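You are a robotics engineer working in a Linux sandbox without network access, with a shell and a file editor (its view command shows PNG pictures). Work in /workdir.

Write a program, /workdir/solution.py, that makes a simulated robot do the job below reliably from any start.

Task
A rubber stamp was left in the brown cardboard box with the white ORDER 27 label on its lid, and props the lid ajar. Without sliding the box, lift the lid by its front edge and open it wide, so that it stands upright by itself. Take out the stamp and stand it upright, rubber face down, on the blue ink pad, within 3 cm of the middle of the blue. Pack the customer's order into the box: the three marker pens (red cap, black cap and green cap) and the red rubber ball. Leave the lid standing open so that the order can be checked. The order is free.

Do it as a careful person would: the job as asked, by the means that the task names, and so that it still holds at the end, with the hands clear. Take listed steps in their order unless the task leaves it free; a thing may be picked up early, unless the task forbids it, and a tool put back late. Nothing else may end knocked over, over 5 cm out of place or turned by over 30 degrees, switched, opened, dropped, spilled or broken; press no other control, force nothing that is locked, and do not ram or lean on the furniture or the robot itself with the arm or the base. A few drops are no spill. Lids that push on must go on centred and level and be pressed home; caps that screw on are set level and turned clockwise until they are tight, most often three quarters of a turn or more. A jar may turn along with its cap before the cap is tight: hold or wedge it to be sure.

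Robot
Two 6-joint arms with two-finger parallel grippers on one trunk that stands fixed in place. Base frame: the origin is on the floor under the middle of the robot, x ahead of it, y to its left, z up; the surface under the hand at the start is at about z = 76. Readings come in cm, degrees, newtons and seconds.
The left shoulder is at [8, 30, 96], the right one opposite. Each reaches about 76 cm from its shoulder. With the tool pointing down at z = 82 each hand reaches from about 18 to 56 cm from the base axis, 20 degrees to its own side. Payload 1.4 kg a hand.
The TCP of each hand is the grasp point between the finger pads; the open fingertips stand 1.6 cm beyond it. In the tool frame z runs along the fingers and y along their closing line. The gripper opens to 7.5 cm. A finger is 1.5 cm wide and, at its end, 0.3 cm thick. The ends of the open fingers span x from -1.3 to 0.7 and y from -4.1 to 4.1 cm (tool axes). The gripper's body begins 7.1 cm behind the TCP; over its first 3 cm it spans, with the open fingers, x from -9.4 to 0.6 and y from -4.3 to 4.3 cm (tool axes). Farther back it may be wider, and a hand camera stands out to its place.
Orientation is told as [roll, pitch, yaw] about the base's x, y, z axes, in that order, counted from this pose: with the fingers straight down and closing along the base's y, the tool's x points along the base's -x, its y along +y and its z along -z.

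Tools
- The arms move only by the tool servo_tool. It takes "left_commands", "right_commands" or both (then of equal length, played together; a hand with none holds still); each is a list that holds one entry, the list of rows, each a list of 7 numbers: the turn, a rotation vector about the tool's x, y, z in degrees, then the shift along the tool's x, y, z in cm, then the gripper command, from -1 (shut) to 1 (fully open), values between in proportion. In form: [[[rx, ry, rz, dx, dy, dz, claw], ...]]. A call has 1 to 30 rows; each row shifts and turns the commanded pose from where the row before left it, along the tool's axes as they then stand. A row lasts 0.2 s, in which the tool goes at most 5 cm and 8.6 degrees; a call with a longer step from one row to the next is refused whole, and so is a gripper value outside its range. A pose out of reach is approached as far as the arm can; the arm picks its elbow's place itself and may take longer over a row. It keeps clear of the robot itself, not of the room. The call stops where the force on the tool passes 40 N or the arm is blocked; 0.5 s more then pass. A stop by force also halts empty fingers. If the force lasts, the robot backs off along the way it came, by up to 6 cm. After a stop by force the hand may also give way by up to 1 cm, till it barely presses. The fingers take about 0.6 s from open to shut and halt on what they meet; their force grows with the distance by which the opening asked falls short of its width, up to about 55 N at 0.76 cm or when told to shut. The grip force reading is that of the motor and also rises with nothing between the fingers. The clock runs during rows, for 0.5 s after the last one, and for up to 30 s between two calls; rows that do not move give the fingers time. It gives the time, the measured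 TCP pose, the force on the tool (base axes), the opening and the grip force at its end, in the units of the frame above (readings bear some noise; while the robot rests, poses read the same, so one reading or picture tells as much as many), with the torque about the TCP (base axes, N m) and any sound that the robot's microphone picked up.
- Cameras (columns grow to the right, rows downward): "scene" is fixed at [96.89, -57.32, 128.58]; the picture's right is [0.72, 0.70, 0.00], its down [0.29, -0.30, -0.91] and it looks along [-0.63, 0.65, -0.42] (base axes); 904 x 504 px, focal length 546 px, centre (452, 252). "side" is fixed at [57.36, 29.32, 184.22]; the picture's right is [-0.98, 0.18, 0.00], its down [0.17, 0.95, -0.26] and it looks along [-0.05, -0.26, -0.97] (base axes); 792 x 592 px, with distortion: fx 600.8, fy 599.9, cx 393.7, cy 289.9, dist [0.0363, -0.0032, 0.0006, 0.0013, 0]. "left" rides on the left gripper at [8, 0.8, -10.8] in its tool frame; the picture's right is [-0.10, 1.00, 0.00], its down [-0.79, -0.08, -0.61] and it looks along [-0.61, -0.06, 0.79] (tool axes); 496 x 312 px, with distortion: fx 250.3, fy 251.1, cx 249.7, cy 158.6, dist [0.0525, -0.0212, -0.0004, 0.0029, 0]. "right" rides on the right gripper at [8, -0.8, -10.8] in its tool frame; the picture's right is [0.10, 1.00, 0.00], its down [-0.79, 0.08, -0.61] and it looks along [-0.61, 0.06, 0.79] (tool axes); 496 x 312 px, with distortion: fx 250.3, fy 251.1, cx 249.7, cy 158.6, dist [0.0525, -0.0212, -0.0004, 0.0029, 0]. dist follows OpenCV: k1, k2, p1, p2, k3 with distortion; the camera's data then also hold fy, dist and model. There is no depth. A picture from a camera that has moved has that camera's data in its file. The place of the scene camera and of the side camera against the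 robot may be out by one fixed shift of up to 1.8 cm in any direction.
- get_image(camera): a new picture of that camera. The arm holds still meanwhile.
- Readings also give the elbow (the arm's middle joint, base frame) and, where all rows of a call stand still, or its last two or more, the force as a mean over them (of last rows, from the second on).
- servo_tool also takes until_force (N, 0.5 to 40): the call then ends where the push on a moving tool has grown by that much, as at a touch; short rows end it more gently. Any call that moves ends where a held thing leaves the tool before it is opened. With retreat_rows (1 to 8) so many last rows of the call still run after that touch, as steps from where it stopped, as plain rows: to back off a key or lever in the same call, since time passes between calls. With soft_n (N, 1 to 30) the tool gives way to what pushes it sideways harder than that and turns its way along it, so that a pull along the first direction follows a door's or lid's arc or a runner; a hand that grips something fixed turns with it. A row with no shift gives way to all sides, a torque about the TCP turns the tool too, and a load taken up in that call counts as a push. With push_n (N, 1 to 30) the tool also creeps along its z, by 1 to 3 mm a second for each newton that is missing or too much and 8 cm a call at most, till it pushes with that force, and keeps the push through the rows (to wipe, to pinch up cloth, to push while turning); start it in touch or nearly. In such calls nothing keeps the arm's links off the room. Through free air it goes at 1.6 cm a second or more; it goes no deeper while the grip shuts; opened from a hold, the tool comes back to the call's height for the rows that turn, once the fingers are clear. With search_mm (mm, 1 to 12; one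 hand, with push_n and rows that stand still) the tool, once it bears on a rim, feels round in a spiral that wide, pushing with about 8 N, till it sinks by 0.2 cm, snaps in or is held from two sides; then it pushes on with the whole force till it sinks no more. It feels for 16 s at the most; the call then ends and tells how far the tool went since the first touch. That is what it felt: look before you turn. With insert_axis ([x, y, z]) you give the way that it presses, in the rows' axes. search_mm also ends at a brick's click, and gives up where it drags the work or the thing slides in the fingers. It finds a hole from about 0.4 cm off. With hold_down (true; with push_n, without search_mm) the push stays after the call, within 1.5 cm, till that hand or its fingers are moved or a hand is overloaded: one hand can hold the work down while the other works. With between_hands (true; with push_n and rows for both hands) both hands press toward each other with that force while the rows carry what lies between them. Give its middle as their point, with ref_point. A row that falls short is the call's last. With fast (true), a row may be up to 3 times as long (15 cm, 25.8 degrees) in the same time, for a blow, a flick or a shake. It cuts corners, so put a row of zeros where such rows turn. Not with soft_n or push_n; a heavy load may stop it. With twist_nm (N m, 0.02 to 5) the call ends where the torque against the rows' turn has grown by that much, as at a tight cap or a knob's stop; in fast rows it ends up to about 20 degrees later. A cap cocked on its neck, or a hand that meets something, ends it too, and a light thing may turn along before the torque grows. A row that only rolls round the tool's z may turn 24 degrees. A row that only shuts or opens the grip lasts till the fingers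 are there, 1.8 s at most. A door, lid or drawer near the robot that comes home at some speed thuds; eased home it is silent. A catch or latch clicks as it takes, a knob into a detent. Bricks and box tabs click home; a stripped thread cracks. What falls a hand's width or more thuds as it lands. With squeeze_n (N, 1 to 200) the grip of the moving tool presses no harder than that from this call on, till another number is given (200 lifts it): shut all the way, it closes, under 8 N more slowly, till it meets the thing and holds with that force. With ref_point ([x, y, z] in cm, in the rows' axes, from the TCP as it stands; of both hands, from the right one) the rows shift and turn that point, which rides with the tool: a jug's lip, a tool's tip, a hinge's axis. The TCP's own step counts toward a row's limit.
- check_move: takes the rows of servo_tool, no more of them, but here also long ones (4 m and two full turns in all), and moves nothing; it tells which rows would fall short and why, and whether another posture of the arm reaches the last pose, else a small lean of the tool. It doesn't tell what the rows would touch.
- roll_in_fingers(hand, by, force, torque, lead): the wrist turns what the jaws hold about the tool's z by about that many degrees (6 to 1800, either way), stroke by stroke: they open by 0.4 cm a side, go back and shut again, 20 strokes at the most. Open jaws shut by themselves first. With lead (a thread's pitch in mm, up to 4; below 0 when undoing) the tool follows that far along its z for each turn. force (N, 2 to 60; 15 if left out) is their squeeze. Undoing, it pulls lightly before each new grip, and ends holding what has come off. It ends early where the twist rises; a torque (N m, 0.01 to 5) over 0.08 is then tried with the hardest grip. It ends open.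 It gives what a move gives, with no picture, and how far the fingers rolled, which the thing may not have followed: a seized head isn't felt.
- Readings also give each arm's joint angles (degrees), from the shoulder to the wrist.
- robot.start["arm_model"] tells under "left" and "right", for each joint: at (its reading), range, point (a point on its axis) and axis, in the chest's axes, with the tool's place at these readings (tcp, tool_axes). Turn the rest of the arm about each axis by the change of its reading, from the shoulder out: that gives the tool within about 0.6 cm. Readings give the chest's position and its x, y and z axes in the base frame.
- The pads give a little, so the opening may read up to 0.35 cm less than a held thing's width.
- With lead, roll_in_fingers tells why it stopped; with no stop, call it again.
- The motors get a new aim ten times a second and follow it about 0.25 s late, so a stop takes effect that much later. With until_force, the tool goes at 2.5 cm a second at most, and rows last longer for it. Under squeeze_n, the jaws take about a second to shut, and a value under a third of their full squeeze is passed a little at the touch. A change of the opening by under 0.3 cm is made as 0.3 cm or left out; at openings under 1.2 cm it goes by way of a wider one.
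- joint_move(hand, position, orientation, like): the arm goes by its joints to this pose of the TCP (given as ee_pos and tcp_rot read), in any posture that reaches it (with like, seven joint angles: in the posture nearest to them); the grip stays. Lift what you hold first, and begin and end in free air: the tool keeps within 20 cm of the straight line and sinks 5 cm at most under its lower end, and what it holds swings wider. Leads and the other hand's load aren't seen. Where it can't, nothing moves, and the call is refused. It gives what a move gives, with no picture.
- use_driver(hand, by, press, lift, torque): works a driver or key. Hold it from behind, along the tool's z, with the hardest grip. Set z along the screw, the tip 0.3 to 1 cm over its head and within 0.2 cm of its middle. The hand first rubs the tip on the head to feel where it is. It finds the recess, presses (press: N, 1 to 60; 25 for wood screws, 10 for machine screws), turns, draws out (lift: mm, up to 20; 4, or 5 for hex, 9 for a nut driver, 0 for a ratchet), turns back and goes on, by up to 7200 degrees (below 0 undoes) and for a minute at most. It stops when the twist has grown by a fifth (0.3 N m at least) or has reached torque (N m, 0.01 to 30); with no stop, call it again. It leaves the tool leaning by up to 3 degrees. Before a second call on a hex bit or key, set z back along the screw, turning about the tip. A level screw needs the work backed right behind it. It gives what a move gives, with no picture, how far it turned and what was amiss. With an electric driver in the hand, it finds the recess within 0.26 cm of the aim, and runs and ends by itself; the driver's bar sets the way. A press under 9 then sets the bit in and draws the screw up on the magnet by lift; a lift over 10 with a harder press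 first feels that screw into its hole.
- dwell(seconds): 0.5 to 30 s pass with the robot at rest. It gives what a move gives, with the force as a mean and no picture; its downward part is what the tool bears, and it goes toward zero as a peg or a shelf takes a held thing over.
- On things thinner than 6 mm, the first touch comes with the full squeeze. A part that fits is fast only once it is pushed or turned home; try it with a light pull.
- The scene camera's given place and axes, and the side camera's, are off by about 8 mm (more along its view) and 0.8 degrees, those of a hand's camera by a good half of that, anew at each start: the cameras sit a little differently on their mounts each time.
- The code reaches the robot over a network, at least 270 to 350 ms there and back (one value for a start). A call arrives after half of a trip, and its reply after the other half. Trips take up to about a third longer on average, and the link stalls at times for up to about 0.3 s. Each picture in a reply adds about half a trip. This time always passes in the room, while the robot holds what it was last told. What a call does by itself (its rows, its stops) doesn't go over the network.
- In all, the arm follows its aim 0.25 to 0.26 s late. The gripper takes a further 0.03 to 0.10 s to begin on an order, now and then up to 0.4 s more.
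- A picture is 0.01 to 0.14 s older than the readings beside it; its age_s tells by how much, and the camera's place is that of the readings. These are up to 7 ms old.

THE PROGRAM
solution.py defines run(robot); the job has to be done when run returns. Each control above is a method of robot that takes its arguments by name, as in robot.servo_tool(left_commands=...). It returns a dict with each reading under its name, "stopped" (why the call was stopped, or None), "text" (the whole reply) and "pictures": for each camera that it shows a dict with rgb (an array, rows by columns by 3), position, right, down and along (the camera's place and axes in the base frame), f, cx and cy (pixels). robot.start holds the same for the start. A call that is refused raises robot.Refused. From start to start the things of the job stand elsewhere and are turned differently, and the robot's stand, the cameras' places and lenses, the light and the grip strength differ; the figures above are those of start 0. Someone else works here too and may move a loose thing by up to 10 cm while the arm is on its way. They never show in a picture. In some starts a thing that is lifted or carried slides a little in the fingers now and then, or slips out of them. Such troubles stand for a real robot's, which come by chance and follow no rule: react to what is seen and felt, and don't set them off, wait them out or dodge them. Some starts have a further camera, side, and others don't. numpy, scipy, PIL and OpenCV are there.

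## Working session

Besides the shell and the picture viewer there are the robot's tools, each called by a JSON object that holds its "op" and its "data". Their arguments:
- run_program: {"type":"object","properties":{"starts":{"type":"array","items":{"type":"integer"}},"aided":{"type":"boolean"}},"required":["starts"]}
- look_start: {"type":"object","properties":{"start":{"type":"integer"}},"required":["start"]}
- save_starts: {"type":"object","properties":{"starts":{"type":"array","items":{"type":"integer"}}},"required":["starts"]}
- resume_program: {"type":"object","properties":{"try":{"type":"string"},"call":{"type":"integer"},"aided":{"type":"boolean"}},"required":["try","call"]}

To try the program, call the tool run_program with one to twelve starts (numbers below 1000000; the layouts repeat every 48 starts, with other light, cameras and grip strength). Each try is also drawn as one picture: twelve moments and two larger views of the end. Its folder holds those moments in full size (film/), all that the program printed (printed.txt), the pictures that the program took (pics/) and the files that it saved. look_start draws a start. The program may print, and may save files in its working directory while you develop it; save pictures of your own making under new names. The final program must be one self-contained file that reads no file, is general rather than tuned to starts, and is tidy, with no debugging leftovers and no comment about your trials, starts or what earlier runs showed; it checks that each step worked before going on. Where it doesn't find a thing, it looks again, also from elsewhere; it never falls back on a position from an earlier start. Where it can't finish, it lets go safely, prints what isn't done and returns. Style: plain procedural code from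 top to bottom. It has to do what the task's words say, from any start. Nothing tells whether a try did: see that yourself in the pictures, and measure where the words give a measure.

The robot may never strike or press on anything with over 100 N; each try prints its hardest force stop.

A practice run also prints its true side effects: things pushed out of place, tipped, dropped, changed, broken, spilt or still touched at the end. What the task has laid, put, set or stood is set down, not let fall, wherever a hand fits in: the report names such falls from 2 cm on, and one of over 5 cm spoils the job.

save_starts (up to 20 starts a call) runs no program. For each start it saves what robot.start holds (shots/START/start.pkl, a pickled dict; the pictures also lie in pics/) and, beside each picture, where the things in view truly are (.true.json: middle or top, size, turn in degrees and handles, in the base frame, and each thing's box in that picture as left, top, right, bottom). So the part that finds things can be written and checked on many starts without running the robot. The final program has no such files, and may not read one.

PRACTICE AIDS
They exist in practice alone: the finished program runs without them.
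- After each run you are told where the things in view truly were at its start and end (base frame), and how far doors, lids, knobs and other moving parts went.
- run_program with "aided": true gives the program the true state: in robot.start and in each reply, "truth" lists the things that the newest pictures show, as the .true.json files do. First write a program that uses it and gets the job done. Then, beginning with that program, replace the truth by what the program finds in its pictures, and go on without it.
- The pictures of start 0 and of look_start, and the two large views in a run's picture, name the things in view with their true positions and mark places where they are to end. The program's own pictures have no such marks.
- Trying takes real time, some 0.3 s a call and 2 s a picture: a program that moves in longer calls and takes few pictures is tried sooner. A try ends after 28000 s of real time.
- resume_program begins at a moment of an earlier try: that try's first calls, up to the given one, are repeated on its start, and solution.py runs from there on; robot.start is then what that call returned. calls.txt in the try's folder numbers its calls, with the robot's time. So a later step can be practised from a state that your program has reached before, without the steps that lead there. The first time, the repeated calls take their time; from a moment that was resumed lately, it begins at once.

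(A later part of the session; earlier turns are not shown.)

{"op": "run_program", "data": {"starts": [74,93,51,87,100,112,113,115,117,118], "aided": true}}

```text
start 74: the program ran to its end; ended at 694 s after 265 calls; force stops 0; side effects: none; picture: runs/019_start74/film.png
truly, at the start (base frame, cm): box lid middle [65.3, -15.0, 82.3], turned to 7.7 degrees (shut 0.0, open 98.0); ink pad top [48.6, 29.5, 77.4], turned -108.0 degrees; marker pen middle [47.0, 7.0, 76.9], turned 0.0 degrees; marker pen middle [57.0, 9.0, 76.9], turned -115.0 degrees; marker pen middle [51.0, -35.0, 76.9], turned 0.0 degrees; rubber ball middle [39.6, 15.2, 78.2], turned 8.0 degrees; ink pad middle [52.0, 28.4, 76.8], turned -108.0 degrees; order box middle [64.9, -15.0, 78.9], turned 0.0 degrees; lid right back tab middle [68.1, 35.7, 76.1], turned to 0.0 degrees (shut 88.0, open 0.0); lid right back tab middle [68.4, 35.2, 76.3], turned to 0.0 degrees (shut 88.0, open 0.0); lid right flap middle [67.8, 20.9, 76.1], turned to 0.0 degrees (shut 73.0, open 0.0); lid right flap middle [68.3, 20.4, 76.3], turned to 0.0 degrees (shut 73.0, open 0.0); lid right corner tab middle [67.7, 7.3, 76.1], turned to 0.0 degrees (shut 85.0, open 0.0); tray right flap middle [69.0, 51.0, 76.3], turned to -0.0 degrees (shut 90.0, open 0.0); tray right flap middle [68.8, 51.5, 76.1], turned to 0.0 degrees (shut 90.0, open 0.0); lid right corner tab middle [68.3, 6.8, 76.3], turned to 0.0 degrees (shut 85.0, open 0.0)
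truly, at the end (base frame, cm): box lid middle [82.6, -15.0, 87.7], turned to 95.6 degrees (shut 0.0, open 98.0); rubber stamp middle [48.7, 29.5, 81.3], turned -107.0 degrees; ink pad top [48.6, 29.5, 77.4], turned -108.0 degrees; marker pen middle [62.6, -16.4, 77.1], turned -1.0 degrees; order box tray top [65.1, -15.1, 76.2], turned 0.0 degrees; marker pen middle [63.2, -19.8, 77.1], turned -178.0 degrees; marker pen middle [63.1, -13.2, 77.2], turned -1.0 degrees; rubber ball middle [64.3, -9.7, 78.4], turned 10.0 degrees; ink pad middle [52.0, 28.4, 76.8], turned -108.0 degrees; order box middle [65.1, -15.1, 78.9], turned 0.0 degrees; box lid middle [51.9, -69.4, 93.6], turned to -0.0 degrees (shut 0.0, open 98.0)
truly, parts that move: box lid turns from 0 (shut) to 98 (open) degrees: 7.7 at the start, 7.7 to 96.8 on the way, 95.6 at the end; lid right back tab turns from 88 (shut) to 0 (open) degrees: 0 at the start, 0 to 0 on the way, 0 at the end; lid right back tab turns from 88 (shut) to 0 (open) degrees: 0 at the start, 0 to 0 on the way, 0 at the end; lid right flap turns from 73 (shut) to 0 (open) degrees: 0 at the start, 0 to 0 on the way, 0 at the end; lid right flap turns from 73 (shut) to 0 (open) degrees: 0 at the start, 0 to 0 on the way, 0 at the end; lid right corner tab turns from 85 (shut) to 0 (open) degrees: 0 at the start, 0 to 0 on the way, 0 at the end; tray right flap turns from 90 (shut) to 0 (open) degrees: -0 at the start, -0 to -0 on the way, -0 at the end; tray right flap turns from 90 (shut) to 0 (open) degrees: 0 at the start, 0 to 0 on the way, 0 at the end
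Setback: no place to set down the black pen
Setback: no place to set down the black pen
Setback: a move was stopped: stopped in row 9 (right hand): the held thing left the tool; the commanded pose is now the measured one
The lid stands open, the stamp is on the pad and the order is packed.

start 93: the program ran to its end; ended at 675 s after 245 calls; force stops 0; side effects: none; picture: runs/019_start93/film.png
truly, at the start (base frame, cm): box lid middle [65.3, -5.0, 82.3], turned to 7.7 degrees (shut 0.0, open 98.0); ink pad top [43.8, 40.6, 77.4], turned -148.0 degrees; marker pen middle [47.0, 17.0, 76.9], turned 0.0 degrees; marker pen middle [57.0, 19.0, 76.9], turned -115.0 degrees; marker pen middle [51.0, -25.0, 76.9], turned 0.0 degrees; rubber ball middle [42.0, 24.0, 78.2], turned 47.0 degrees; ink pad middle [45.7, 37.5, 76.8], turned -148.0 degrees; lid right flap middle [67.8, 30.9, 76.1], turned to 0.0 degrees (shut 73.0, open 0.0); lid right flap middle [68.3, 30.4, 76.3], turned to 0.0 degrees (shut 73.0, open 0.0); box lid middle [51.9, -59.4, 93.6], turned to -0.0 degrees (shut 0.0, open 98.0); takeaway box middle [51.6, -59.4, 91.8], turned 177.0 degrees; box lid middle [52.0, -60.3, 87.2], turned to -0.0 degrees (shut 0.0, open 98.0); lid right corner tab middle [67.7, 17.3, 76.1], turned to 0.0 degrees (shut 85.0, open 0.0); box lid middle [52.2, -59.6, 80.8], turned to -0.0 degrees (shut 0.0, open 98.0); lid right corner tab middle [68.3, 16.8, 76.3], turned to 0.0 degrees (shut 85.0, open 0.0); takeaway box middle [51.7, -60.3, 85.3], turned 178.0 degrees
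truly, at the end (base frame, cm): box lid middle [82.4, -4.9, 87.8], turned to 94.4 degrees (shut 0.0, open 98.0); rubber stamp middle [44.2, 40.6, 81.3], turned 27.0 degrees; ink pad top [43.8, 40.6, 77.4], turned -148.0 degrees; marker pen middle [64.9, -6.7, 77.1], turned 0.0 degrees; order box tray top [65.2, -5.1, 76.2], turned 1.0 degrees; marker pen middle [62.1, -2.8, 77.1], turned -174.0 degrees; marker pen middle [63.5, -9.9, 77.1], turned 0.0 degrees; rubber ball middle [63.0, 1.1, 78.4], turned 66.0 degrees; ink pad middle [45.7, 37.5, 76.8], turned -148.0 degrees; box lid middle [51.9, -59.4, 93.6], turned to -0.0 degrees (shut 0.0, open 98.0); box lid middle [52.1, -60.3, 100.1], turned to -0.0 degrees (shut 0.0, open 98.0); takeaway box middle [51.6, -59.4, 91.8], turned 177.0 degrees; takeaway box middle [51.7, -60.3, 98.2], turned 176.0 degrees; box lid middle [52.0, -60.3, 87.2], turned to -0.0 degrees (shut 0.0, open 98.0); takeaway box middle [51.3, -58.4, 111.1], turned 176.0 degrees; box lid middle [51.8, -60.8, 106.5], turned to -0.0 degrees (shut 0.0, open 98.0)
truly, parts that move: box lid turns from 0 (shut) to 98 (open) degrees: 7.7 at the start, 7.7 to 7.7 on the way, 7.7 at the end; lid right flap turns from 73 (shut) to 0 (open) degrees: 0 at the start, 0 to 0 on the way, 0 at the end; lid right flap turns from 73 (shut) to 0 (open) degrees: 0 at the start, 0 to 0 on the way, 0 at the end; box lid turns from 0 (shut) to 98 (open) degrees: -0 at the start, -0 to -0 on the way, -0 at the end; box lid turns from 0 (shut) to 98 (open) degrees: -0 at the start, -0 to -0 on the way, -0 at the end; lid right corner tab turns from 85 (shut) to 0 (open) degrees: 0 at the start, 0 to 0 on the way, 0 at the end; box lid turns from 0 (shut) to 98 (open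) degrees: -0 at the start, -0 to -0 on the way, -0 at the end; lid right corner tab turns from 85 (shut) to 0 (open) degrees: 0 at the start, 0 to 0 on the way, 0 at the end
The lid stands open, the stamp is on the pad and the order is packed.

start 51: the program ran to its end; ended at 562 s after 220 calls; force stops 0; side effects: none; picture: runs/019_start51/film.png
truly, at the start (base frame, cm): box lid middle [60.3, -5.0, 82.3], turned to 7.7 degrees (shut 0.0, open 98.0); ink pad top [50.2, 37.9, 77.5], turned -36.0 degrees; marker pen middle [42.0, 17.0, 76.9], turned 0.0 degrees; marker pen middle [52.0, 19.0, 76.9], turned -115.0 degrees; marker pen middle [46.0, -25.0, 76.9], turned 0.0 degrees; rubber ball middle [37.2, 23.5, 78.2], turned -57.0 degrees; ink pad middle [52.3, 40.8, 76.9], turned -36.0 degrees; lid right flap middle [62.8, 30.9, 76.1], turned to -0.0 degrees (shut 73.0, open 0.0); lid right flap middle [63.3, 30.4, 76.3], turned to -0.0 degrees (shut 73.0, open 0.0); lid right corner tab middle [62.7, 17.3, 76.1], turned to 0.0 degrees (shut 85.0, open 0.0); lid right corner tab middle [63.3, 16.8, 76.3], turned to 0.0 degrees (shut 85.0, open 0.0); box lid middle [46.9, -59.4, 93.6], turned to -0.0 degrees (shut 0.0, open 98.0); lid right back tab middle [63.4, 45.2, 76.3], turned to 0.0 degrees (shut 88.0, open 0.0); lid right back tab middle [63.1, 45.7, 76.1], turned to 0.0 degrees (shut 88.0, open 0.0); box lid middle [47.0, -60.3, 87.2], turned to -0.0 degrees (shut 0.0, open 98.0); box lid middle [47.2, -59.6, 80.8], turned to -0.0 degrees (shut 0.0, open 98.0)
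truly, at the end (base frame, cm): box lid middle [77.2, -5.0, 87.8], turned to 94.5 degrees (shut 0.0, open 98.0); rubber stamp middle [50.0, 37.7, 81.3], turned -35.0 degrees; ink pad top [50.2, 37.9, 77.5], turned -36.0 degrees; marker pen middle [57.4, -9.6, 77.1], turned 2.0 degrees; order box tray top [60.0, -5.0, 76.2], turned 0.0 degrees; marker pen middle [58.3, -5.9, 77.1], turned 177.0 degrees; marker pen middle [57.7, -2.8, 77.1], turned -2.0 degrees; rubber ball middle [58.8, 1.0, 78.4], turned -44.0 degrees; ink pad middle [52.3, 40.8, 76.9], turned -36.0 degrees; box lid middle [46.9, -59.4, 93.6], turned to -0.0 degrees (shut 0.0, open 98.0); box lid middle [47.1, -60.3, 100.1], turned to -0.0 degrees (shut 0.0, open 98.0); box lid middle [47.0, -60.3, 87.2], turned to -0.0 degrees (shut 0.0, open 98.0); box lid middle [46.8, -60.8, 106.5], turned to -0.0 degrees (shut 0.0, open 98.0); takeaway box middle [46.5, -60.8, 104.6], turned 177.0 degrees; box lid middle [46.6, -58.4, 112.9], turned to -0.0 degrees (shut 0.0, open 98.0); box lid middle [47.2, -59.6, 80.8], turned to -0.0 degrees (shut 0.0, open 98.0)
truly, parts that move: box lid turns from 0 (shut) to 98 (open) degrees: 7.7 at the start, 7.7 to 95.3 on the way, 94.5 at the end; lid right flap turns from 73 (shut) to 0 (open) degrees: -0 at the start, -0 to -0 on the way, -0 at the end; lid right flap turns from 73 (shut) to 0 (open) degrees: -0 at the start, -0 to -0 on the way, -0 at the end; lid right corner tab turns from 85 (shut) to 0 (open) degrees: 0 at the start, 0 to 0 on the way, 0 at the end; lid right corner tab turns from 85 (shut) to 0 (open) degrees: 0 at the start, 0 to 0 on the way, 0 at the end; box lid turns from 0 (shut) to 98 (open) degrees: -0 at the start, -0 to -0 on the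 way, -0 at the end; lid right back tab turns from 88 (shut) to 0 (open) degrees: 0 at the start, 0 to 0 on the way, 0 at the end; lid right back tab turns from 88 (shut) to 0 (open) degrees: 0 at the start, 0 to 0 on the way, 0 at the end
The lid stands open, the stamp is on the pad and the order is packed.

start 87: the program ran to its end; ended at 645 s after 233 calls; force stops 0; side effects: none; picture: runs/019_start87/film.png
truly, at the start (base frame, cm): box lid middle [65.3, -10.0, 82.3], turned to 7.7 degrees (shut 0.0, open 98.0); ink pad top [57.4, 30.0, 77.4], turned 1.0 degrees; marker pen middle [47.0, 12.0, 76.9], turned 0.0 degrees; marker pen middle [57.0, 14.0, 76.9], turned -115.0 degrees; marker pen middle [51.0, -30.0, 76.9], turned 0.0 degrees; rubber ball middle [42.0, 26.3, 78.2], turned 36.0 degrees; ink pad middle [57.3, 33.6, 76.8], turned 1.0 degrees; lid right flap middle [67.8, 25.9, 76.1], turned to 0.0 degrees (shut 73.0, open 0.0); lid right flap middle [68.3, 25.4, 76.3], turned to 0.0 degrees (shut 73.0, open 0.0); order box middle [64.9, -10.0, 78.9], turned 0.0 degrees; lid right back tab middle [68.1, 40.7, 76.1], turned to 0.0 degrees (shut 88.0, open 0.0); lid right back tab middle [68.4, 40.2, 76.3], turned to 0.0 degrees (shut 88.0, open 0.0); lid right corner tab middle [67.7, 12.3, 76.1], turned to 0.0 degrees (shut 85.0, open 0.0); lid right corner tab middle [68.3, 11.8, 76.3], turned to 0.0 degrees (shut 85.0, open 0.0); box lid middle [51.9, -64.4, 93.6], turned to -0.0 degrees (shut 0.0, open 98.0); box lid middle [52.0, -65.3, 87.2], turned to -0.0 degrees (shut 0.0, open 98.0)
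truly, at the end (base frame, cm): box lid middle [81.4, -9.9, 88.2], turned to 89.8 degrees (shut 0.0, open 98.0); rubber stamp middle [57.7, 30.1, 81.3], turned 1.0 degrees; ink pad top [57.4, 30.0, 77.4], turned 1.0 degrees; marker pen middle [62.0, -14.7, 77.1], turned -3.0 degrees; order box tray top [65.1, -10.0, 76.2], turned 0.0 degrees; marker pen middle [65.6, -10.3, 77.1], turned -175.0 degrees; marker pen middle [61.4, -8.0, 77.1], turned -2.0 degrees; rubber ball middle [62.3, -4.1, 78.4], turned 51.0 degrees; ink pad middle [57.3, 33.6, 76.8], turned 1.0 degrees; box lid middle [51.9, -64.4, 93.6], turned to -0.0 degrees (shut 0.0, open 98.0); box lid middle [52.1, -65.3, 100.1], turned to -0.0 degrees (shut 0.0, open 98.0); takeaway box middle [51.6, -64.4, 91.8], turned 177.0 degrees; takeaway box middle [51.7, -65.3, 98.2], turned 176.0 degrees; takeaway box middle [51.3, -63.4, 111.1], turned 176.0 degrees; box lid middle [52.0, -65.3, 87.2], turned to -0.0 degrees (shut 0.0, open 98.0); box lid middle [51.6, -63.4, 112.9], turned to -0.0 degrees (shut 0.0, open 98.0)
truly, parts that move: box lid turns from 0 (shut) to 98 (open) degrees: 7.7 at the start, 7.7 to 7.7 on the way, 7.7 at the end; lid right flap turns from 73 (shut) to 0 (open) degrees: 0 at the start, 0 to 0 on the way, 0 at the end; lid right flap turns from 73 (shut) to 0 (open) degrees: 0 at the start, 0 to 0 on the way, 0 at the end; lid right back tab turns from 88 (shut) to 0 (open) degrees: 0 at the start, 0 to 0 on the way, 0 at the end; lid right back tab turns from 88 (shut) to 0 (open) degrees: 0 at the start, 0 to 0 on the way, 0 at the end; lid right corner tab turns from 85 (shut) to 0 (open) degrees: 0 at the start, 0 to 0 on the way, 0 at the end; lid right corner tab turns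 from 85 (shut) to 0 (open) degrees: 0 at the start, 0 to 0 on the way, 0 at the end; box lid turns from 0 (shut) to 98 (open) degrees: -0 at the start, -0 to -0 on the way, -0 at the end
The lid stands open, the stamp is on the pad and the order is packed.

start 100: the program ran to its end; ended at 598 s after 233 calls; force stops 0; side effects: none; picture: runs/019_start100/film.png
truly, at the start (base frame, cm): box lid middle [55.3, -15.0, 82.3], turned to 7.7 degrees (shut 0.0, open 98.0); ink pad top [39.7, 34.8, 77.4], turned -136.0 degrees; marker pen middle [37.0, 7.0, 76.9], turned 0.0 degrees; marker pen middle [47.0, 9.0, 76.9], turned -115.0 degrees; marker pen middle [41.0, -35.0, 76.9], turned 0.0 degrees; rubber ball middle [38.8, 15.9, 78.2], turned -161.0 degrees; ink pad middle [42.2, 32.2, 76.8], turned -136.0 degrees; lid right back tab middle [58.1, 35.7, 76.1], turned to 0.0 degrees (shut 88.0, open 0.0); lid right back tab middle [58.4, 35.2, 76.3], turned to 0.0 degrees (shut 88.0, open 0.0); order box middle [54.9, -15.0, 78.9], turned 0.0 degrees; lid right flap middle [57.8, 20.9, 76.1], turned to 0.0 degrees (shut 73.0, open 0.0); lid right flap middle [58.3, 20.4, 76.3], turned to 0.0 degrees (shut 73.0, open 0.0); tray right flap middle [59.0, 51.0, 76.3], turned to -0.0 degrees (shut 90.0, open 0.0); lid right corner tab middle [57.7, 7.3, 76.1], turned to 0.0 degrees (shut 85.0, open 0.0); tray right flap middle [58.8, 51.5, 76.1], turned to 0.0 degrees (shut 90.0, open 0.0); lid right corner tab middle [58.3, 6.8, 76.3], turned to 0.0 degrees (shut 85.0, open 0.0)
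truly, at the end (base frame, cm): box lid middle [72.3, -15.0, 87.7], turned to 94.8 degrees (shut 0.0, open 98.0); rubber stamp middle [38.9, 34.8, 81.3], turned -130.0 degrees; ink pad top [39.4, 35.2, 77.4], turned -137.0 degrees; marker pen middle [53.6, -16.3, 77.1], turned -1.0 degrees; order box tray top [55.0, -15.0, 76.2], turned 0.0 degrees; marker pen middle [52.6, -19.6, 77.1], turned -178.0 degrees; marker pen middle [52.9, -13.0, 77.1], turned 0.0 degrees; rubber ball middle [54.3, -8.9, 78.4], turned -108.0 degrees; ink pad middle [41.9, 32.6, 76.8], turned -137.0 degrees; order box middle [55.0, -15.0, 78.9], turned 0.0 degrees; lid right back tab middle [58.1, 35.7, 76.1], turned to 0.0 degrees (shut 88.0, open 0.0); lid right back tab middle [58.4, 35.2, 76.3], turned to 0.0 degrees (shut 88.0, open 0.0); box lid middle [41.9, -69.4, 93.6], turned to -0.0 degrees (shut 0.0, open 98.0); tray right flap middle [59.0, 51.0, 76.3], turned to -0.0 degrees (shut 90.0, open 0.0); tray right flap middle [58.8, 51.5, 76.1], turned to 0.0 degrees (shut 90.0, open 0.0); box lid middle [42.1, -70.3, 100.1], turned to -0.0 degrees (shut 0.0, open 98.0)
truly, parts that move: box lid turns from 0 (shut) to 98 (open) degrees: 7.7 at the start, 7.7 to 96.4 on the way, 94.8 at the end; lid right back tab turns from 88 (shut) to 0 (open) degrees: 0 at the start, 0 to 0 on the way, 0 at the end; lid right back tab turns from 88 (shut) to 0 (open) degrees: 0 at the start, 0 to 0 on the way, 0 at the end; lid right flap turns from 73 (shut) to 0 (open) degrees: 0 at the start, 0 to 0 on the way, 0 at the end; lid right flap turns from 73 (shut) to 0 (open) degrees: 0 at the start, 0 to 0 on the way, 0 at the end; tray right flap turns from 90 (shut) to 0 (open) degrees: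 -0 at the start, -0 to -0 on the way, -0 at the end; lid right corner tab turns from 85 (shut) to 0 (open) degrees: 0 at the start, 0 to 0 on the way, 0 at the end; tray right flap turns from 90 (shut) to 0 (open) degrees: 0 at the start, 0 to 0 on the way, 0 at the end
The lid stands open, the stamp is on the pad and the order is packed.

start 112: the program ran to its end; ended at 611 s after 232 calls; force stops 0; side effects: none; picture: runs/019_start112/film.png
truly, at the start (base frame, cm): box lid middle [60.3, -5.0, 82.3], turned to 7.7 degrees (shut 0.0, open 98.0); ink pad top [44.1, 36.8, 77.4], turned 24.0 degrees; marker pen middle [42.0, 17.0, 76.9], turned 0.0 degrees; marker pen middle [52.0, 19.0, 76.9], turned -115.0 degrees; marker pen middle [46.0, -25.0, 76.9], turned 0.0 degrees; rubber ball middle [42.4, 24.2, 78.2], turned -125.0 degrees; ink pad middle [42.6, 40.1, 76.8], turned 24.0 degrees; lid right flap middle [62.8, 30.9, 76.1], turned to 0.0 degrees (shut 73.0, open 0.0); lid right flap middle [63.3, 30.4, 76.3], turned to 0.0 degrees (shut 73.0, open 0.0); lid right corner tab middle [62.7, 17.3, 76.1], turned to 0.0 degrees (shut 85.0, open 0.0); lid right corner tab middle [63.3, 16.8, 76.3], turned to 0.0 degrees (shut 85.0, open 0.0); box lid middle [46.9, -59.4, 93.6], turned to -0.0 degrees (shut 0.0, open 98.0); lid right back tab middle [63.4, 45.2, 76.3], turned to 0.0 degrees (shut 88.0, open 0.0); lid right back tab middle [63.1, 45.7, 76.1], turned to 0.0 degrees (shut 88.0, open 0.0); box lid middle [47.0, -60.3, 87.2], turned to -0.0 degrees (shut 0.0, open 98.0); box lid middle [47.2, -59.6, 80.8], turned to -0.0 degrees (shut 0.0, open 98.0)
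truly, at the end (base frame, cm): box lid middle [77.9, -5.0, 87.4], turned to 97.6 degrees (shut 0.0, open 98.0); rubber stamp middle [43.8, 37.0, 81.3], turned 21.0 degrees; ink pad top [44.1, 36.8, 77.4], turned 24.0 degrees; marker pen middle [57.8, -6.4, 77.1], turned 2.0 degrees; order box tray top [60.0, -5.0, 76.2], turned 0.0 degrees; marker pen middle [58.3, -10.4, 77.1], turned -178.0 degrees; marker pen middle [56.9, -2.8, 77.1], turned 0.0 degrees; rubber ball middle [57.3, 0.6, 78.4], turned -118.0 degrees; ink pad middle [42.6, 40.1, 76.8], turned 24.0 degrees; box lid middle [46.9, -59.4, 93.6], turned to -0.0 degrees (shut 0.0, open 98.0); box lid middle [47.1, -60.3, 100.1], turned to -0.0 degrees (shut 0.0, open 98.0); takeaway box middle [46.6, -59.4, 91.8], turned 177.0 degrees; takeaway box middle [46.7, -60.3, 98.2], turned 176.0 degrees; box lid middle [47.0, -60.3, 87.2], turned to -0.0 degrees (shut 0.0, open 98.0); takeaway box middle [46.3, -58.4, 111.1], turned 176.0 degrees; box lid middle [46.8, -60.8, 106.5], turned to -0.0 degrees (shut 0.0, open 98.0)
truly, parts that move: box lid turns from 0 (shut) to 98 (open) degrees: 7.7 at the start, 7.7 to 97.8 on the way, 97.6 at the end; lid right flap turns from 73 (shut) to 0 (open) degrees: 0 at the start, 0 to 0 on the way, 0 at the end; lid right flap turns from 73 (shut) to 0 (open) degrees: 0 at the start, 0 to 0 on the way, 0 at the end; lid right corner tab turns from 85 (shut) to 0 (open) degrees: 0 at the start, 0 to 0 on the way, 0 at the end; lid right corner tab turns from 85 (shut) to 0 (open) degrees: 0 at the start, 0 to 0 on the way, 0 at the end; box lid turns from 0 (shut) to 98 (open) degrees: -0 at the start, -0 to -0 on the way, -0 at the end; lid right back tab turns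 from 88 (shut) to 0 (open) degrees: 0 at the start, 0 to 0 on the way, 0 at the end; lid right back tab turns from 88 (shut) to 0 (open) degrees: 0 at the start, 0 to 0 on the way, 0 at the end
The lid stands open, the stamp is on the pad and the order is packed.

start 113: the program ran to its end; ended at 1325 s after 444 calls; force stops 0; side effects: marker tipped; marker on the floor; marker was dropped, not set down; marker pen was let fall 71 cm into its place; picture: runs/019_start113/film.png
truly, at the start (base frame, cm): box lid middle [60.3, -10.0, 82.3], turned to 7.7 degrees (shut 0.0, open 98.0); ink pad top [47.7, 45.5, 77.4], turned -161.0 degrees; marker pen middle [42.0, 12.0, 76.9], turned 0.0 degrees; marker pen middle [52.0, 14.0, 76.9], turned -115.0 degrees; marker pen middle [46.0, -30.0, 76.9], turned 0.0 degrees; rubber ball middle [43.4, 20.8, 78.2], turned 179.0 degrees; ink pad middle [48.9, 42.1, 76.8], turned -161.0 degrees; lid right flap middle [62.8, 25.9, 76.1], turned to 0.0 degrees (shut 73.0, open 0.0); lid right flap middle [63.3, 25.4, 76.3], turned to 0.0 degrees (shut 73.0, open 0.0); lid right back tab middle [63.1, 40.7, 76.1], turned to 0.0 degrees (shut 88.0, open 0.0); lid right back tab middle [63.4, 40.2, 76.3], turned to 0.0 degrees (shut 88.0, open 0.0); order box middle [59.9, -10.0, 78.9], turned 0.0 degrees; lid right corner tab middle [62.7, 12.3, 76.1], turned to 0.0 degrees (shut 85.0, open 0.0); lid right corner tab middle [63.3, 11.8, 76.3], turned to 0.0 degrees (shut 85.0, open 0.0); box lid middle [46.9, -64.4, 93.6], turned to -0.0 degrees (shut 0.0, open 98.0); takeaway box middle [46.6, -64.4, 91.8], turned 177.0 degrees
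truly, at the end (base frame, cm): box lid middle [77.6, -10.0, 87.6], turned to 95.9 degrees (shut 0.0, open 98.0); rubber stamp middle [48.1, 46.0, 81.3], turned 15.0 degrees; ink pad top [47.7, 45.5, 77.4], turned -161.0 degrees; marker pen middle [57.3, -11.3, 77.1], turned -1.0 degrees; order box tray top [60.0, -10.0, 76.2], turned 0.0 degrees; marker pen middle [25.2, -11.9, 3.8], turned 158.0 degrees; marker pen middle [57.2, -15.0, 77.0], turned 2.0 degrees; rubber ball middle [54.8, -3.6, 78.4], turned -152.0 degrees; ink pad middle [48.9, 42.1, 76.8], turned -161.0 degrees; box lid middle [46.9, -64.4, 93.6], turned to -0.0 degrees (shut 0.0, open 98.0); box lid middle [47.0, -65.3, 100.1], turned to -0.0 degrees (shut 0.0, open 98.0); takeaway box middle [46.5, -64.4, 91.8], turned 177.0 degrees; takeaway box middle [46.6, -65.3, 98.2], turned 176.0 degrees; box lid middle [47.0, -65.3, 87.2], turned to -0.0 degrees (shut 0.0, open 98.0); box lid middle [46.8, -65.8, 106.5], turned to -0.0 degrees (shut 0.0, open 98.0); takeaway box middle [46.4, -65.8, 104.6], turned 177.0 degrees
truly, parts that move: box lid turns from 0 (shut) to 98 (open) degrees: 7.7 at the start, 7.7 to 7.7 on the way, 7.7 at the end; lid right flap turns from 73 (shut) to 0 (open) degrees: 0 at the start, 0 to 0 on the way, 0 at the end; lid right flap turns from 73 (shut) to 0 (open) degrees: 0 at the start, 0 to 0 on the way, 0 at the end; lid right back tab turns from 88 (shut) to 0 (open) degrees: 0 at the start, 0 to 0 on the way, 0 at the end; lid right back tab turns from 88 (shut) to 0 (open) degrees: 0 at the start, 0 to 0 on the way, 0 at the end; lid right corner tab turns from 85 (shut) to 0 (open) degrees: 0 at the start, 0 to 0 on the way, 0 at the end; lid right corner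 tab turns from 85 (shut) to 0 (open) degrees: 0 at the start, 0 to 0 on the way, 0 at the end; box lid turns from 0 (shut) to 98 (open) degrees: -0 at the start, -0 to -0 on the way, -0 at the end
Setback: a move was stopped: fell short
Setback: no place to look from for the right hand
Setback: no place to look from for the right hand
Setback: no place to look from for the right hand
Setback: the black pen is not to be seen
Setback: a move was stopped: fell short
Setback: the black pen is not to be seen
Not done: pack the black pen

start 115: the program ran to its end; ended at 567 s after 221 calls; force stops 0; side effects: none; picture: runs/019_start115/film.png
truly, at the start (base frame, cm): box lid middle [55.3, -10.0, 82.3], turned to 7.7 degrees (shut 0.0, open 98.0); ink pad top [49.9, 37.7, 77.5], turned 34.0 degrees; marker pen middle [37.0, 12.0, 76.9], turned 0.0 degrees; marker pen middle [47.0, 14.0, 76.9], turned -115.0 degrees; marker pen middle [41.0, -30.0, 76.9], turned 0.0 degrees; rubber ball middle [29.9, 19.2, 78.2], turned -26.0 degrees; ink pad middle [47.9, 40.7, 76.9], turned 34.0 degrees; lid right flap middle [57.8, 25.9, 76.1], turned to -0.0 degrees (shut 73.0, open 0.0); lid right flap middle [58.3, 25.4, 76.3], turned to -0.0 degrees (shut 73.0, open 0.0); lid right back tab middle [58.4, 40.2, 76.3], turned to 0.0 degrees (shut 88.0, open 0.0); lid right back tab middle [58.1, 40.7, 76.1], turned to 0.0 degrees (shut 88.0, open 0.0); order box middle [54.9, -10.0, 78.9], turned 0.0 degrees; lid right corner tab middle [57.7, 12.3, 76.1], turned to 0.0 degrees (shut 85.0, open 0.0); lid right corner tab middle [58.3, 11.8, 76.3], turned to 0.0 degrees (shut 85.0, open 0.0); tray right flap middle [59.0, 56.0, 76.3], turned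 to 0.0 degrees (shut 90.0, open 0.0); tray right flap middle [58.8, 56.5, 76.1], turned to 0.0 degrees (shut 90.0, open 0.0)
truly, at the end (base frame, cm): box lid middle [72.6, -10.0, 87.6], turned to 96.4 degrees (shut 0.0, open 98.0); rubber stamp middle [49.8, 38.0, 81.4], turned 30.0 degrees; ink pad top [49.9, 37.7, 77.5], turned 34.0 degrees; marker pen middle [55.6, -15.0, 77.1], turned -1.0 degrees; order box tray top [55.0, -10.0, 76.2], turned 0.0 degrees; marker pen middle [54.0, -11.1, 77.0], turned -179.0 degrees; marker pen middle [55.9, -8.0, 77.1], turned 6.0 degrees; rubber ball middle [51.1, -4.2, 78.4], turned -9.0 degrees; ink pad middle [47.9, 40.7, 76.9], turned 34.0 degrees; box lid middle [41.9, -64.4, 93.6], turned to -0.0 degrees (shut 0.0, open 98.0); box lid middle [42.1, -65.3, 100.1], turned to -0.0 degrees (shut 0.0, open 98.0); box lid middle [42.0, -65.3, 87.2], turned to -0.0 degrees (shut 0.0, open 98.0); box lid middle [41.8, -65.8, 106.5], turned to -0.0 degrees (shut 0.0, open 98.0); box lid middle [41.6, -63.4, 112.9], turned to -0.0 degrees (shut 0.0, open 98.0); lid right back tab middle [58.1, 40.7, 76.1], turned to 0.0 degrees (shut 88.0, open 0.0); order box middle [54.9, -10.0, 78.9], turned 0.0 degrees
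truly, parts that move: box lid turns from 0 (shut) to 98 (open) degrees: 7.7 at the start, 7.7 to 97.2 on the way, 96.4 at the end; lid right flap turns from 73 (shut) to 0 (open) degrees: -0 at the start, -0 to -0 on the way, -0 at the end; lid right flap turns from 73 (shut) to 0 (open) degrees: -0 at the start, -0 to -0 on the way, -0 at the end; lid right back tab turns from 88 (shut) to 0 (open) degrees: 0 at the start, 0 to 0 on the way, 0 at the end; lid right back tab turns from 88 (shut) to 0 (open) degrees: 0 at the start, 0 to 0 on the way, 0 at the end; lid right corner tab turns from 85 (shut) to 0 (open) degrees: 0 at the start, 0 to 0 on the way, 0 at the end; lid right corner tab turns from 85 (shut) to 0 (open) degrees: 0 at the start, 0 to 0 on the way, 0 at the end; tray right flap turns from 90 (shut) to 0 (open) degrees: 0 at the start, 0 to 0 on the way, -0 at the end
The lid stands open, the stamp is on the pad and the order is packed.

start 117: the program ran to its end; ended at 651 s after 232 calls; force stops 0; side effects: none; picture: runs/019_start117/film.png
truly, at the start (base frame, cm): box lid middle [65.3, -10.0, 82.3], turned to 7.7 degrees (shut 0.0, open 98.0); ink pad top [57.5, 41.0, 77.4], turned 140.0 degrees; marker pen middle [47.0, 12.0, 76.9], turned 0.0 degrees; marker pen middle [57.0, 14.0, 76.9], turned -115.0 degrees; marker pen middle [51.0, -30.0, 76.9], turned 0.0 degrees; rubber ball middle [40.4, 29.8, 78.2], turned 79.0 degrees; ink pad middle [55.2, 38.2, 76.8], turned 140.0 degrees; lid right flap middle [67.8, 25.9, 76.1], turned to 0.0 degrees (shut 73.0, open 0.0); lid right flap middle [68.3, 25.4, 76.3], turned to 0.0 degrees (shut 73.0, open 0.0); lid right back tab middle [68.1, 40.7, 76.1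], turned to 0.0 degrees (shut 88.0, open 0.0); order box middle [64.9, -10.0, 78.9], turned 0.0 degrees; lid right back tab middle [68.4, 40.2, 76.3], turned to 0.0 degrees (shut 88.0, open 0.0); lid right corner tab middle [67.7, 12.3, 76.1], turned to 0.0 degrees (shut 85.0, open 0.0); lid right corner tab middle [68.3, 11.8, 76.3], turned to 0.0 degrees (shut 85.0, open 0.0); box lid middle [51.9, -64.4, 93.6], turned to -0.0 degrees (shut 0.0, open 98.0); box lid middle [52.0, -65.3, 87.2], turned to -0.0 degrees (shut 0.0, open 98.0)
truly, at the end (base frame, cm): box lid middle [82.1, -10.0, 87.8], turned to 93.7 degrees (shut 0.0, open 98.0); rubber stamp middle [57.5, 40.4, 81.3], turned -35.0 degrees; ink pad top [57.5, 41.0, 77.4], turned 140.0 degrees; marker pen middle [62.1, -14.8, 77.1], turned 0.0 degrees; order box tray top [65.0, -10.0, 76.2], turned 0.0 degrees; marker pen middle [63.4, -10.8, 77.1], turned 177.0 degrees; marker pen middle [62.1, -7.8, 77.1], turned 0.0 degrees; rubber ball middle [65.2, -4.2, 78.4], turned 58.0 degrees; ink pad middle [55.2, 38.2, 76.8], turned 140.0 degrees; box lid middle [51.9, -64.4, 93.6], turned to -0.0 degrees (shut 0.0, open 98.0); box lid middle [52.1, -65.3, 100.1], turned to -0.0 degrees (shut 0.0, open 98.0); box lid middle [52.0, -65.3, 87.2], turned to -0.0 degrees (shut 0.0, open 98.0); box lid middle [51.6, -63.4, 112.9], turned to -0.0 degrees (shut 0.0, open 98.0); box lid middle [51.8, -65.8, 106.5], turned to -0.0 degrees (shut 0.0, open 98.0); takeaway box middle [51.5, -65.8, 104.6], turned 177.0 degrees; box lid middle [52.2, -64.6, 80.8], turned to -0.0 degrees (shut 0.0, open 98.0)
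truly, parts that move: box lid turns from 0 (shut) to 98 (open) degrees: 7.7 at the start, 7.7 to 7.7 on the way, 7.7 at the end; lid right flap turns from 73 (shut) to 0 (open) degrees: 0 at the start, 0 to 0 on the way, 0 at the end; lid right flap turns from 73 (shut) to 0 (open) degrees: 0 at the start, 0 to 0 on the way, 0 at the end; lid right back tab turns from 88 (shut) to 0 (open) degrees: 0 at the start, 0 to 0 on the way, 0 at the end; lid right back tab turns from 88 (shut) to 0 (open) degrees: 0 at the start, 0 to 0 on the way, 0 at the end; lid right corner tab turns from 85 (shut) to 0 (open) degrees: 0 at the start, 0 to 0 on the way, 0 at the end; lid right corner tab turns from 85 (shut) to 0 (open) degrees: 0 at the start, 0 to 0 on the way, 0 at the end; box lid turns from 0 (shut) to 98 (open) degrees: -0 at the start, -0 to -0 on the way, -0 at the end
The lid stands open, the stamp is on the pad and the order is packed.

start 118: the program ran to its end; ended at 549 s after 214 calls; force stops 0; side effects: none; picture: runs/019_start118/film.png
truly, at the start (base frame, cm): box lid middle [55.3, -10.0, 82.3], turned to 7.7 degrees (shut 0.0, open 98.0); ink pad top [44.4, 32.4, 77.4], turned 54.0 degrees; marker pen middle [37.0, 12.0, 76.9], turned 0.0 degrees; marker pen middle [47.0, 14.0, 76.9], turned -115.0 degrees; marker pen middle [41.0, -30.0, 76.9], turned 0.0 degrees; rubber ball middle [30.6, 20.1, 78.2], turned 115.0 degrees; ink pad middle [41.5, 34.5, 76.8], turned 54.0 degrees; lid right flap middle [57.8, 25.9, 76.1], turned to 0.0 degrees (shut 73.0, open 0.0); lid right flap middle [58.3, 25.4, 76.3], turned to 0.0 degrees (shut 73.0, open 0.0); lid right back tab middle [58.4, 40.2, 76.3], turned to 0.0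 degrees (shut 88.0, open 0.0); order box middle [54.9, -10.0, 78.9], turned 0.0 degrees; lid right corner tab middle [57.7, 12.3, 76.1], turned to 0.0 degrees (shut 85.0, open 0.0); lid right corner tab middle [58.3, 11.8, 76.3], turned to 0.0 degrees (shut 85.0, open 0.0); tray right flap middle [59.0, 56.0, 76.3], turned to -0.0 degrees (shut 90.0, open 0.0); box lid middle [41.9, -64.4, 93.6], turned to -0.0 degrees (shut 0.0, open 98.0); tray right flap middle [58.8, 56.5, 76.1], turned to 0.0 degrees (shut 90.0, open 0.0)
truly, at the end (base frame, cm): box lid middle [72.1, -10.0, 87.8], turned to 93.7 degrees (shut 0.0, open 98.0); rubber stamp middle [44.1, 32.3, 81.3], turned -124.0 degrees; ink pad top [44.4, 32.4, 77.4], turned 54.0 degrees; marker pen middle [52.8, -14.9, 77.1], turned 0.0 degrees; order box tray top [55.0, -10.0, 76.2], turned 0.0 degrees; marker pen middle [52.9, -10.8, 77.1], turned 178.0 degrees; marker pen middle [56.3, -8.1, 77.1], turned 4.0 degrees; rubber ball middle [50.8, -4.0, 78.4], turned 119.0 degrees; ink pad middle [41.5, 34.5, 76.8], turned 54.0 degrees; box lid middle [41.9, -64.4, 93.6], turned to -0.0 degrees (shut 0.0, open 98.0); box lid middle [42.1, -65.3, 100.1], turned to -0.0 degrees (shut 0.0, open 98.0); takeaway box middle [41.6, -64.4, 91.8], turned 177.0 degrees; box lid middle [42.0, -65.3, 87.2], turned to -0.0 degrees (shut 0.0, open 98.0); takeaway box middle [41.5, -65.8, 104.6], turned 177.0 degrees; box lid middle [41.6, -63.4, 112.9], turned to -0.0 degrees (shut 0.0, open 98.0); box lid middle [41.8, -65.8, 106.5], turned to -0.0 degrees (shut 0.0, open 98.0)
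truly, parts that move: box lid turns from 0 (shut) to 98 (open) degrees: 7.7 at the start, 7.7 to 7.7 on the way, 7.7 at the end; lid right flap turns from 73 (shut) to 0 (open) degrees: 0 at the start, 0 to 0 on the way, 0 at the end; lid right flap turns from 73 (shut) to 0 (open) degrees: 0 at the start, 0 to 0 on the way, 0 at the end; lid right back tab turns from 88 (shut) to 0 (open) degrees: 0 at the start, 0 to 0 on the way, 0 at the end; lid right corner tab turns from 85 (shut) to 0 (open) degrees: 0 at the start, 0 to 0 on the way, 0 at the end; lid right corner tab turns from 85 (shut) to 0 (open) degrees: 0 at the start, 0 to 0 on the way, 0 at the end; tray right flap turns from 90 (shut) to 0 (open) degrees: -0 at the start, -0 to -0 on the way, -0 at the end; box lid turns from 0 (shut) to 98 (open) degrees: -0 at the start, -0 to -0 on the way, -0 at the end
The lid stands open, the stamp is on the pad and the order is packed.
```

```bash
cd /workdir; grep -v "find pad\|find stamp\|calib" runs/019_start113/out.txt | cut -c1-170 | awk '/plan black/{f=1} f' | head -24; echo; grep -v "find pad\|find stamp\|calib" runs/019_start74/out.txt | cut -c1-150 | awk '/plan black/{f=1} f' | grep -v "find red\|find ball" | head -40; grep -h "closed 1" runs/019*/out.txt | awk '{print $4"/"$7}' | tr '\n' ' '
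```

```text
[162 442s] plan black pen right bench 19.51 3.2 tilt 20.23
[164 453s] find black pen right (([ -3.5 -43.3 76.9]) -1 ([1.46 0.71 0.58 0.78]))
[164 453s] find black pen right (([ -2.4 -43.4 76.9]) -2 ([1.3  0.79 0.53 0.69]))
[166 459s] find black pen right (([ -0.6 -45.  76.9]) -3 ([1.12 1.   0.48 0.88]))
[166 459s] find black pen right (([ 10.  -50.8 76.9]) 0 ([1.4 1.  0.7 1. ]))
[166 459s] TROUBLE see_to no place to look from for the right hand
[172 473s] find green pen right (([ 46.2 -30.2 76.9]) 1 ([1.74 1.   1.   1.  ]))
[172 473s] find red pen right (([ 57.4 -11.5 77.1]) 0 ([1.74 1.   1.   1.  ]))
[173 477s] plan green pen right tray 4.94 4.4 tilt 21.19
[175 480s] find green pen right (([ 46.2 -30.1 76.9]) -1 ([1.73 1.   1.   0.98]))
[177 484s] find green pen right (([ 46.4 -33.4 76.9]) 0 ([0.89 0.54 0.41 0.45]))
[177 484s] find green pen right (([ 44.1 -43.8 76.9]) -5 ([1.48 0.71 1.   0.89]))
[181 493s] find green pen right (([ 43.9 -43.7 76.9]) -6 ([1.74 1.   1.   1.  ]))
[181 493s] plan green pen right tray 6.43 4.4 tilt 22.28
[183 497s] find green pen right (([ 43.9 -43.8 76.9]) -6 ([1.74 1.   1.   1.  ]))
[186 502s] find green pen right (([ 44.  -43.9 76.9]) -6 ([1.67 1.   0.93 1.  ]))
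[187 506s] at [ 0.2  -0.27  0.15]
[189 510s] closed 1.59 25.4 tips -0.17
[191 512s] grip green pen 1.59 [0. 0. 0.] [1.16 0.32 0.92 0.8 ] [1.16 0.32 0.92 0.8 ]
[191 512s] place green pen tray 3.72 [  2.05 -13.97  -4.71   0.99] tilt 22.43
[193 519s] grip green pen 1.59 [ 0.2  0.  -3. ] [1.22 0.39 0.98 0.8 ] [1.18 0.32 1.   0.8 ]
[194 519s] tray side 0 [0.52 0.27 1.45] [1.41 0.65 0.99 0.91]
[196 526s] down [-0.21 -0.07 -0.14]
[202 538s] find red pen right (([ 57.6 -11.3 77.1]) -1 ([1.74 1.   1.   1.  ]))

[179 488s] plan black pen right tray 13.56 4.4 tilt 48.43
[181 506s] find black pen right (([59.8 9.5 76.9]) -116 ([1.7  1.   0.96 1.  ]))
[183 513s] find black pen right (([60.  9.9 76.9]) -116 ([1.7  1.   0.96 1.  ]))
[185 517s] find black pen right (([59.7 10.  76.9]) -115 ([1.68 1.   0.94 1.  ]))
[186 521s] at [ 0.04 -0.09  0.04]
[188 524s] closed 1.66 28.9 tips 0.33
[190 527s] grip black pen 1.66 [-0.2  0.  -3. ] [1.28 0.36 1.   1.  ] [1.15 0.36 0.62 1.  ]
[190 527s] place black pen tray 4.52 [-178.8   -13.07   -4.76    1.  ] tilt 48.61
[192 534s] grip black pen 1.66 [-0.6 -0.6  6. ] [1.22 0.61 0.83 0.66] [0.81 0.32 0.62 0.08]
[192 534s] TROUBLE see_to no place to set down the black pen
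[194 537s] grip black pen 1.66 [0. 0. 0.] [1.18 0.61 0.8  0.59] [1.18 0.61 0.8  0.59]
[194 537s] TROUBLE put_down no place to set down the black pen
[202 556s] find black pen side (([ 65.2 -20.  77.1]) -179 ([1.7 1.  1.  1. ]))
[206 563s] find black pen right (([ 65.7 -19.8 77.1]) -178 ([1.74 1.   1.   1.  ]))
[208 569s] find green pen right (([ 53.  -35.1 76.9]) 0 ([1.74 1.   1.   1.  ]))
[208 569s] find black pen right (([ 65.2 -20.2 77.1]) -178 ([1.72 0.86 0.97 0.89]))
[209 573s] plan green pen right tray 8.21 4.4 tilt 35.42
[211 577s] find green pen right (([ 52.4 -35.  76.9]) -1 ([1.74 1.   1.   1.  ]))
[213 580s] find green pen right (([ 52.3 -34.8 76.9]) 0 ([1.67 1.   0.94 0.95]))
[214 584s] at [ 0.23 -0.03  0.18]
[216 587s] closed 1.57 29.8 tips -0.29
[218 590s] grip green pen 1.57 [0. 0. 0.] [1.1  0.29 0.52 1.  ] [1.1  0.29 0.52 1.  ]
[218 590s] place green pen tray 6.13 [ -6.24 -14.11   2.21   1.  ] tilt 36.07
[219 590s] STOPPED stopped in row 9 (right hand): the held thing left the tool; the commanded pose is now the measured one
[219 594s] TROUBLE see_to a move was stopped: stopped in row 9 (right hand): the held thing left the tool; the commanded pose is now the measured one
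[224 601s] find green pen side (([ 58.3 -27.1 76.9]) -173 ([1.02 0.68 0.45 0.71]))
[224 601s] find green pen side (([ 49.6 -26.3 76.9]) -20 ([1.7 1.  1.  1. ]))
[228 609s] find black pen right (([ 65.4 -19.9 77.1]) -177 ([1.7  1.   0.96 1.  ]))
[228 609s] find green pen right (([ 49.5 -26.2 76.9]) -20 ([1.74 1.   1.   1.  ]))
[229 613s] plan green pen right tray 8.92 4.4 tilt 37.27
[231 617s] find green pen right (([ 49.  -25.9 76.9]) -21 ([1.69 1.   0.95 1.  ]))
[233 621s] find green pen right (([ 49.  -26.  76.9]) -21 ([1.61 1.   0.87 1.  ]))
[234 624s] at [-0.1  -0.   -0.14]
[236 628s] closed 1.57 27.8 tips -0.08
[238 630s] grip green pen 1.57 [0.2 0.  0. ] [1.13 0.32 0.81 0.8 ] [1.06 0.29 0.38 1.  ]
[238 630s] place green pen tray 4.97 [ -0.38 -13.46   2.28   1.  ] tilt 37.01
[240 635s] grip green pen 1.57 [0.  0.4 0. ] [1.14 0.32 0.84 0.8 ] [1.03 0.29 0.28 1.  ]
[241 635s] tray side 0 [0.76 0.06 0.16] [1.48 0.81 1.   0.86]
[243 642s] down [-0.13  0.11  0.09]
[249 654s] find black pen right (([ 65.5 -19.9 77.1]) -179 ([1.76 0.93 1.   1.  ]))
1.6/0.1 1.56/0.35 1.6/-0.28 1.56/0.41 1.9/-0.29 1.56/-0.1 1.57/0.13 1.59/-0.17 1.57/-0.27 1.59/0.14 1.59/0.15 1.59/-0.26 1.57/0.09 1.89/0.03 1.57/-0.15 1.59/0.27 1.56/0.38 1.56/-0.18 1.57/0.15 1.57/-0.05 1.57/0.02 1.58/0.34 1.66/0.33 1.57/-0.29 1.57/-0.08 1.57/0.09 1.86/-0.01 1.57/-0.05 1.56/0.3 1.89/-0.23 1.56/-0.0 
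```

```bash
cd /workdir; sed -n 1,200p runs/019_start113/out.txt | grep -n "black\|TROUBLE\|STOP\|SOUND\|plan\|place" | cut -c1-170 | head -50; cat dev/trace.py | head -30
```

```text
21:[34 78s] find black pen side (([73.6 3.2 76.9]) 179 ([1.19 1.   0.51 0.95]))
22:[34 78s] find black pen side (([  5.4 -45.6 76.9]) 69 ([1.57 1.   0.87 1.  ]))
35:[62 172s] plan stamp left pad 7.36 6.0 tilt 63.58
40:[73 203s] plan stamp left pad 6.39 6.0 tilt 65.68
46:[81 226s] place stamp pad 2.32 [-162.44  -24.18   55.71    7.54] tilt 65.61
56:[98 275s] plan ball right tray 6.32 7.0 tilt 40.37
64:[108 302s] place ball tray 3.53 [ 21.89 -16.41   7.02   2.34] tilt 32.58
71:[124 344s] plan red pen right tray 3.89 4.4 tilt 26.23
78:[136 373s] place red pen tray 1.46 [ -0.62 -13.16  -1.14   0.99] tilt 26.1
85:[150 408s] find black pen right (([  5.3 -46.1 76.9]) 77 ([0.72 1.   0.26 0.2 ]))
86:[150 408s] find black pen right (([ 19.  -38.  76.9]) 117 ([1.19 0.79 0.6  0.89]))
87:[151 411s] TROUBLE see_to a move was stopped: fell short
88:[157 423s] find black pen right (([  7.1 -43.5 76.9]) 134 ([1.11 1.   0.55 0.6 ]))
89:[157 423s] find black pen right (([  8.1 -43.  76.9]) -50 ([1.29 1.   0.59 1.  ]))
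90:[159 428s] find black pen right (([  4.8 -44.  76.9]) 20 ([1.15 1.   0.45 1.  ]))
91:[159 428s] find black pen right (([  7.2 -48.5 76.9]) 179 ([1.25 1.   0.55 1.  ]))
92:[161 436s] find black pen right (([  2.  -46.2 76.9]) 145 ([1.06 1.   0.5  0.6 ]))
93:[161 436s] find black pen right (([ -1.8 -43.4 76.9]) -2 ([1.39 0.75 0.86 0.89]))
94:[162 442s] plan black pen right bench 19.51 3.2 tilt 20.23
95:[164 453s] find black pen right (([ -3.5 -43.3 76.9]) -1 ([1.46 0.71 0.58 0.78]))
96:[164 453s] find black pen right (([ -2.4 -43.4 76.9]) -2 ([1.3  0.79 0.53 0.69]))
97:[166 459s] find black pen right (([ -0.6 -45.  76.9]) -3 ([1.12 1.   0.48 0.88]))
98:[166 459s] find black pen right (([ 10.  -50.8 76.9]) 0 ([1.4 1.  0.7 1. ]))
99:[166 459s] TROUBLE see_to no place to look from for the right hand
102:[173 477s] plan green pen right tray 4.94 4.4 tilt 21.19
107:[181 493s] plan green pen right tray 6.43 4.4 tilt 22.28
113:[191 512s] place green pen tray 3.72 [  2.05 -13.97  -4.71   0.99] tilt 22.43
119:[205 550s] find black pen right (([ -3.9 -46.2 76.9]) -3 ([1.17 1.   0.47 1.  ]))
120:[205 550s] find black pen right (([-11.  -46.3 76.9]) -2 ([1.23 1.   0.53 1.  ]))
121:[205 550s] TROUBLE see_to no place to look from for the right hand
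122:[211 570s] find black pen right (([ -1.7 -44.5 76.9]) -1 ([1.15 1.   0.41 1.  ]))
123:[211 570s] find black pen right (([  4.8 -47.6 76.9]) -90 ([1.29 0.96 0.7  0.72]))
124:[211 570s] TROUBLE see_to no place to look from for the right hand
125:[217 589s] find black pen right (([  1.4 -43.1 76.9]) -61 ([0.99 1.   0.29 0.98]))
126:[217 589s] find black pen right (([-13.5 -46.8 76.9]) -1 ([1.22 0.82 0.56 1.  ]))
127:[219 593s] find black pen right (([  2.8 -44.4 76.9]) -1 ([1.17 0.96 0.47 1.  ]))
128:[219 593s] find black pen right (([-13.1 -44.4 76.9]) -2 ([1.27 0.93 0.58 1.  ]))
129:[221 597s] find black pen right (([ -1.7 -44.2 76.9]) -1 ([1.26 1.   0.82 0.14]))
130:[221 597s] find black pen right (([ -1.7 -44.2 76.9]) -1 ([1.26 1.   0.82 0.14]))
131:[224 606s] find black pen side (([60.4 2.9 76.9]) -170 ([1.33 1.   0.63 1.  ]))
132:[224 606s] find black pen side (([52.4 14.  76.9]) -115 ([1.7 1.  1.  1. ]))
135:[227 619s] find black pen left (([52.  13.8 76.9]) -116 ([1.72 1.   0.98 1.  ]))
136:[228 625s] plan black pen left bench 12.73 4.4 tilt 4.38
137:[230 645s] find black pen left (([52.  13.6 76.9]) -116 ([1.75 0.93 0.99 1.  ]))
138:[233 650s] find black pen left (([52.2 13.8 76.9]) -115 ([1.75 0.93 0.99 1.  ]))
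141:[240 662s] grip black pen 1.57 [-0.2  0.2  0. ] [1.27 0.46 0.98 0.8 ] [1.2  0.46 0.83 0.8 ]
142:[240 662s] place black pen bench 1.17 [-49.9  -44.5    1.76   0.79] tilt 3.49
143:[242 670s] grip black pen 1.57 [-0.2  0.  -3. ] [1.31 0.46 1.   0.88] [1.13 0.46 0.82 0.59]
145:[246 676s] SOUND heard: thud thud
146:[251 691s] find black pen right (([28.3 -8.5 76.9]) -47 ([0.8  1.   0.41 0.  ]))
# trace.py run : truth changes over time
import sys,pickle,glob,numpy as np
st,L=pickle.load(open(glob.glob(f'/workdir/runs/{sys.argv[1]}*')[0]+'/log.pkl','rb')); last={}; tm=0
for i,(n,k,o) in enumerate(L):
    tm=o.get('time',tm)
    if n=='servo_tool' and 'out of reach' in o['text']: print(i+1,[l for l in o['text'].split('\n') if 'out of reach' in l][0][:260])
    for t in o.get('truth') or []:
        if t['name']=='box lid' and t['now']>3: key,v,tol='lid',[t['now']],3 if t['now']<80 else .9
        elif t['name']=='order box': key,v,tol='box',t['centre'][:2]+[t['yaw']/3],.25
        elif t['name']=='ink pad' and 'top' in t: key,v,tol='pad',t['top'][:2],.3
        else: continue
        if key not in last or np.abs(np.subtract(v,last[key])).max()>tol: last[key]=v; print(f'[{i+1} {tm:.0f}s {key} {np.round(v,1)}]',end=' ')
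print()
```

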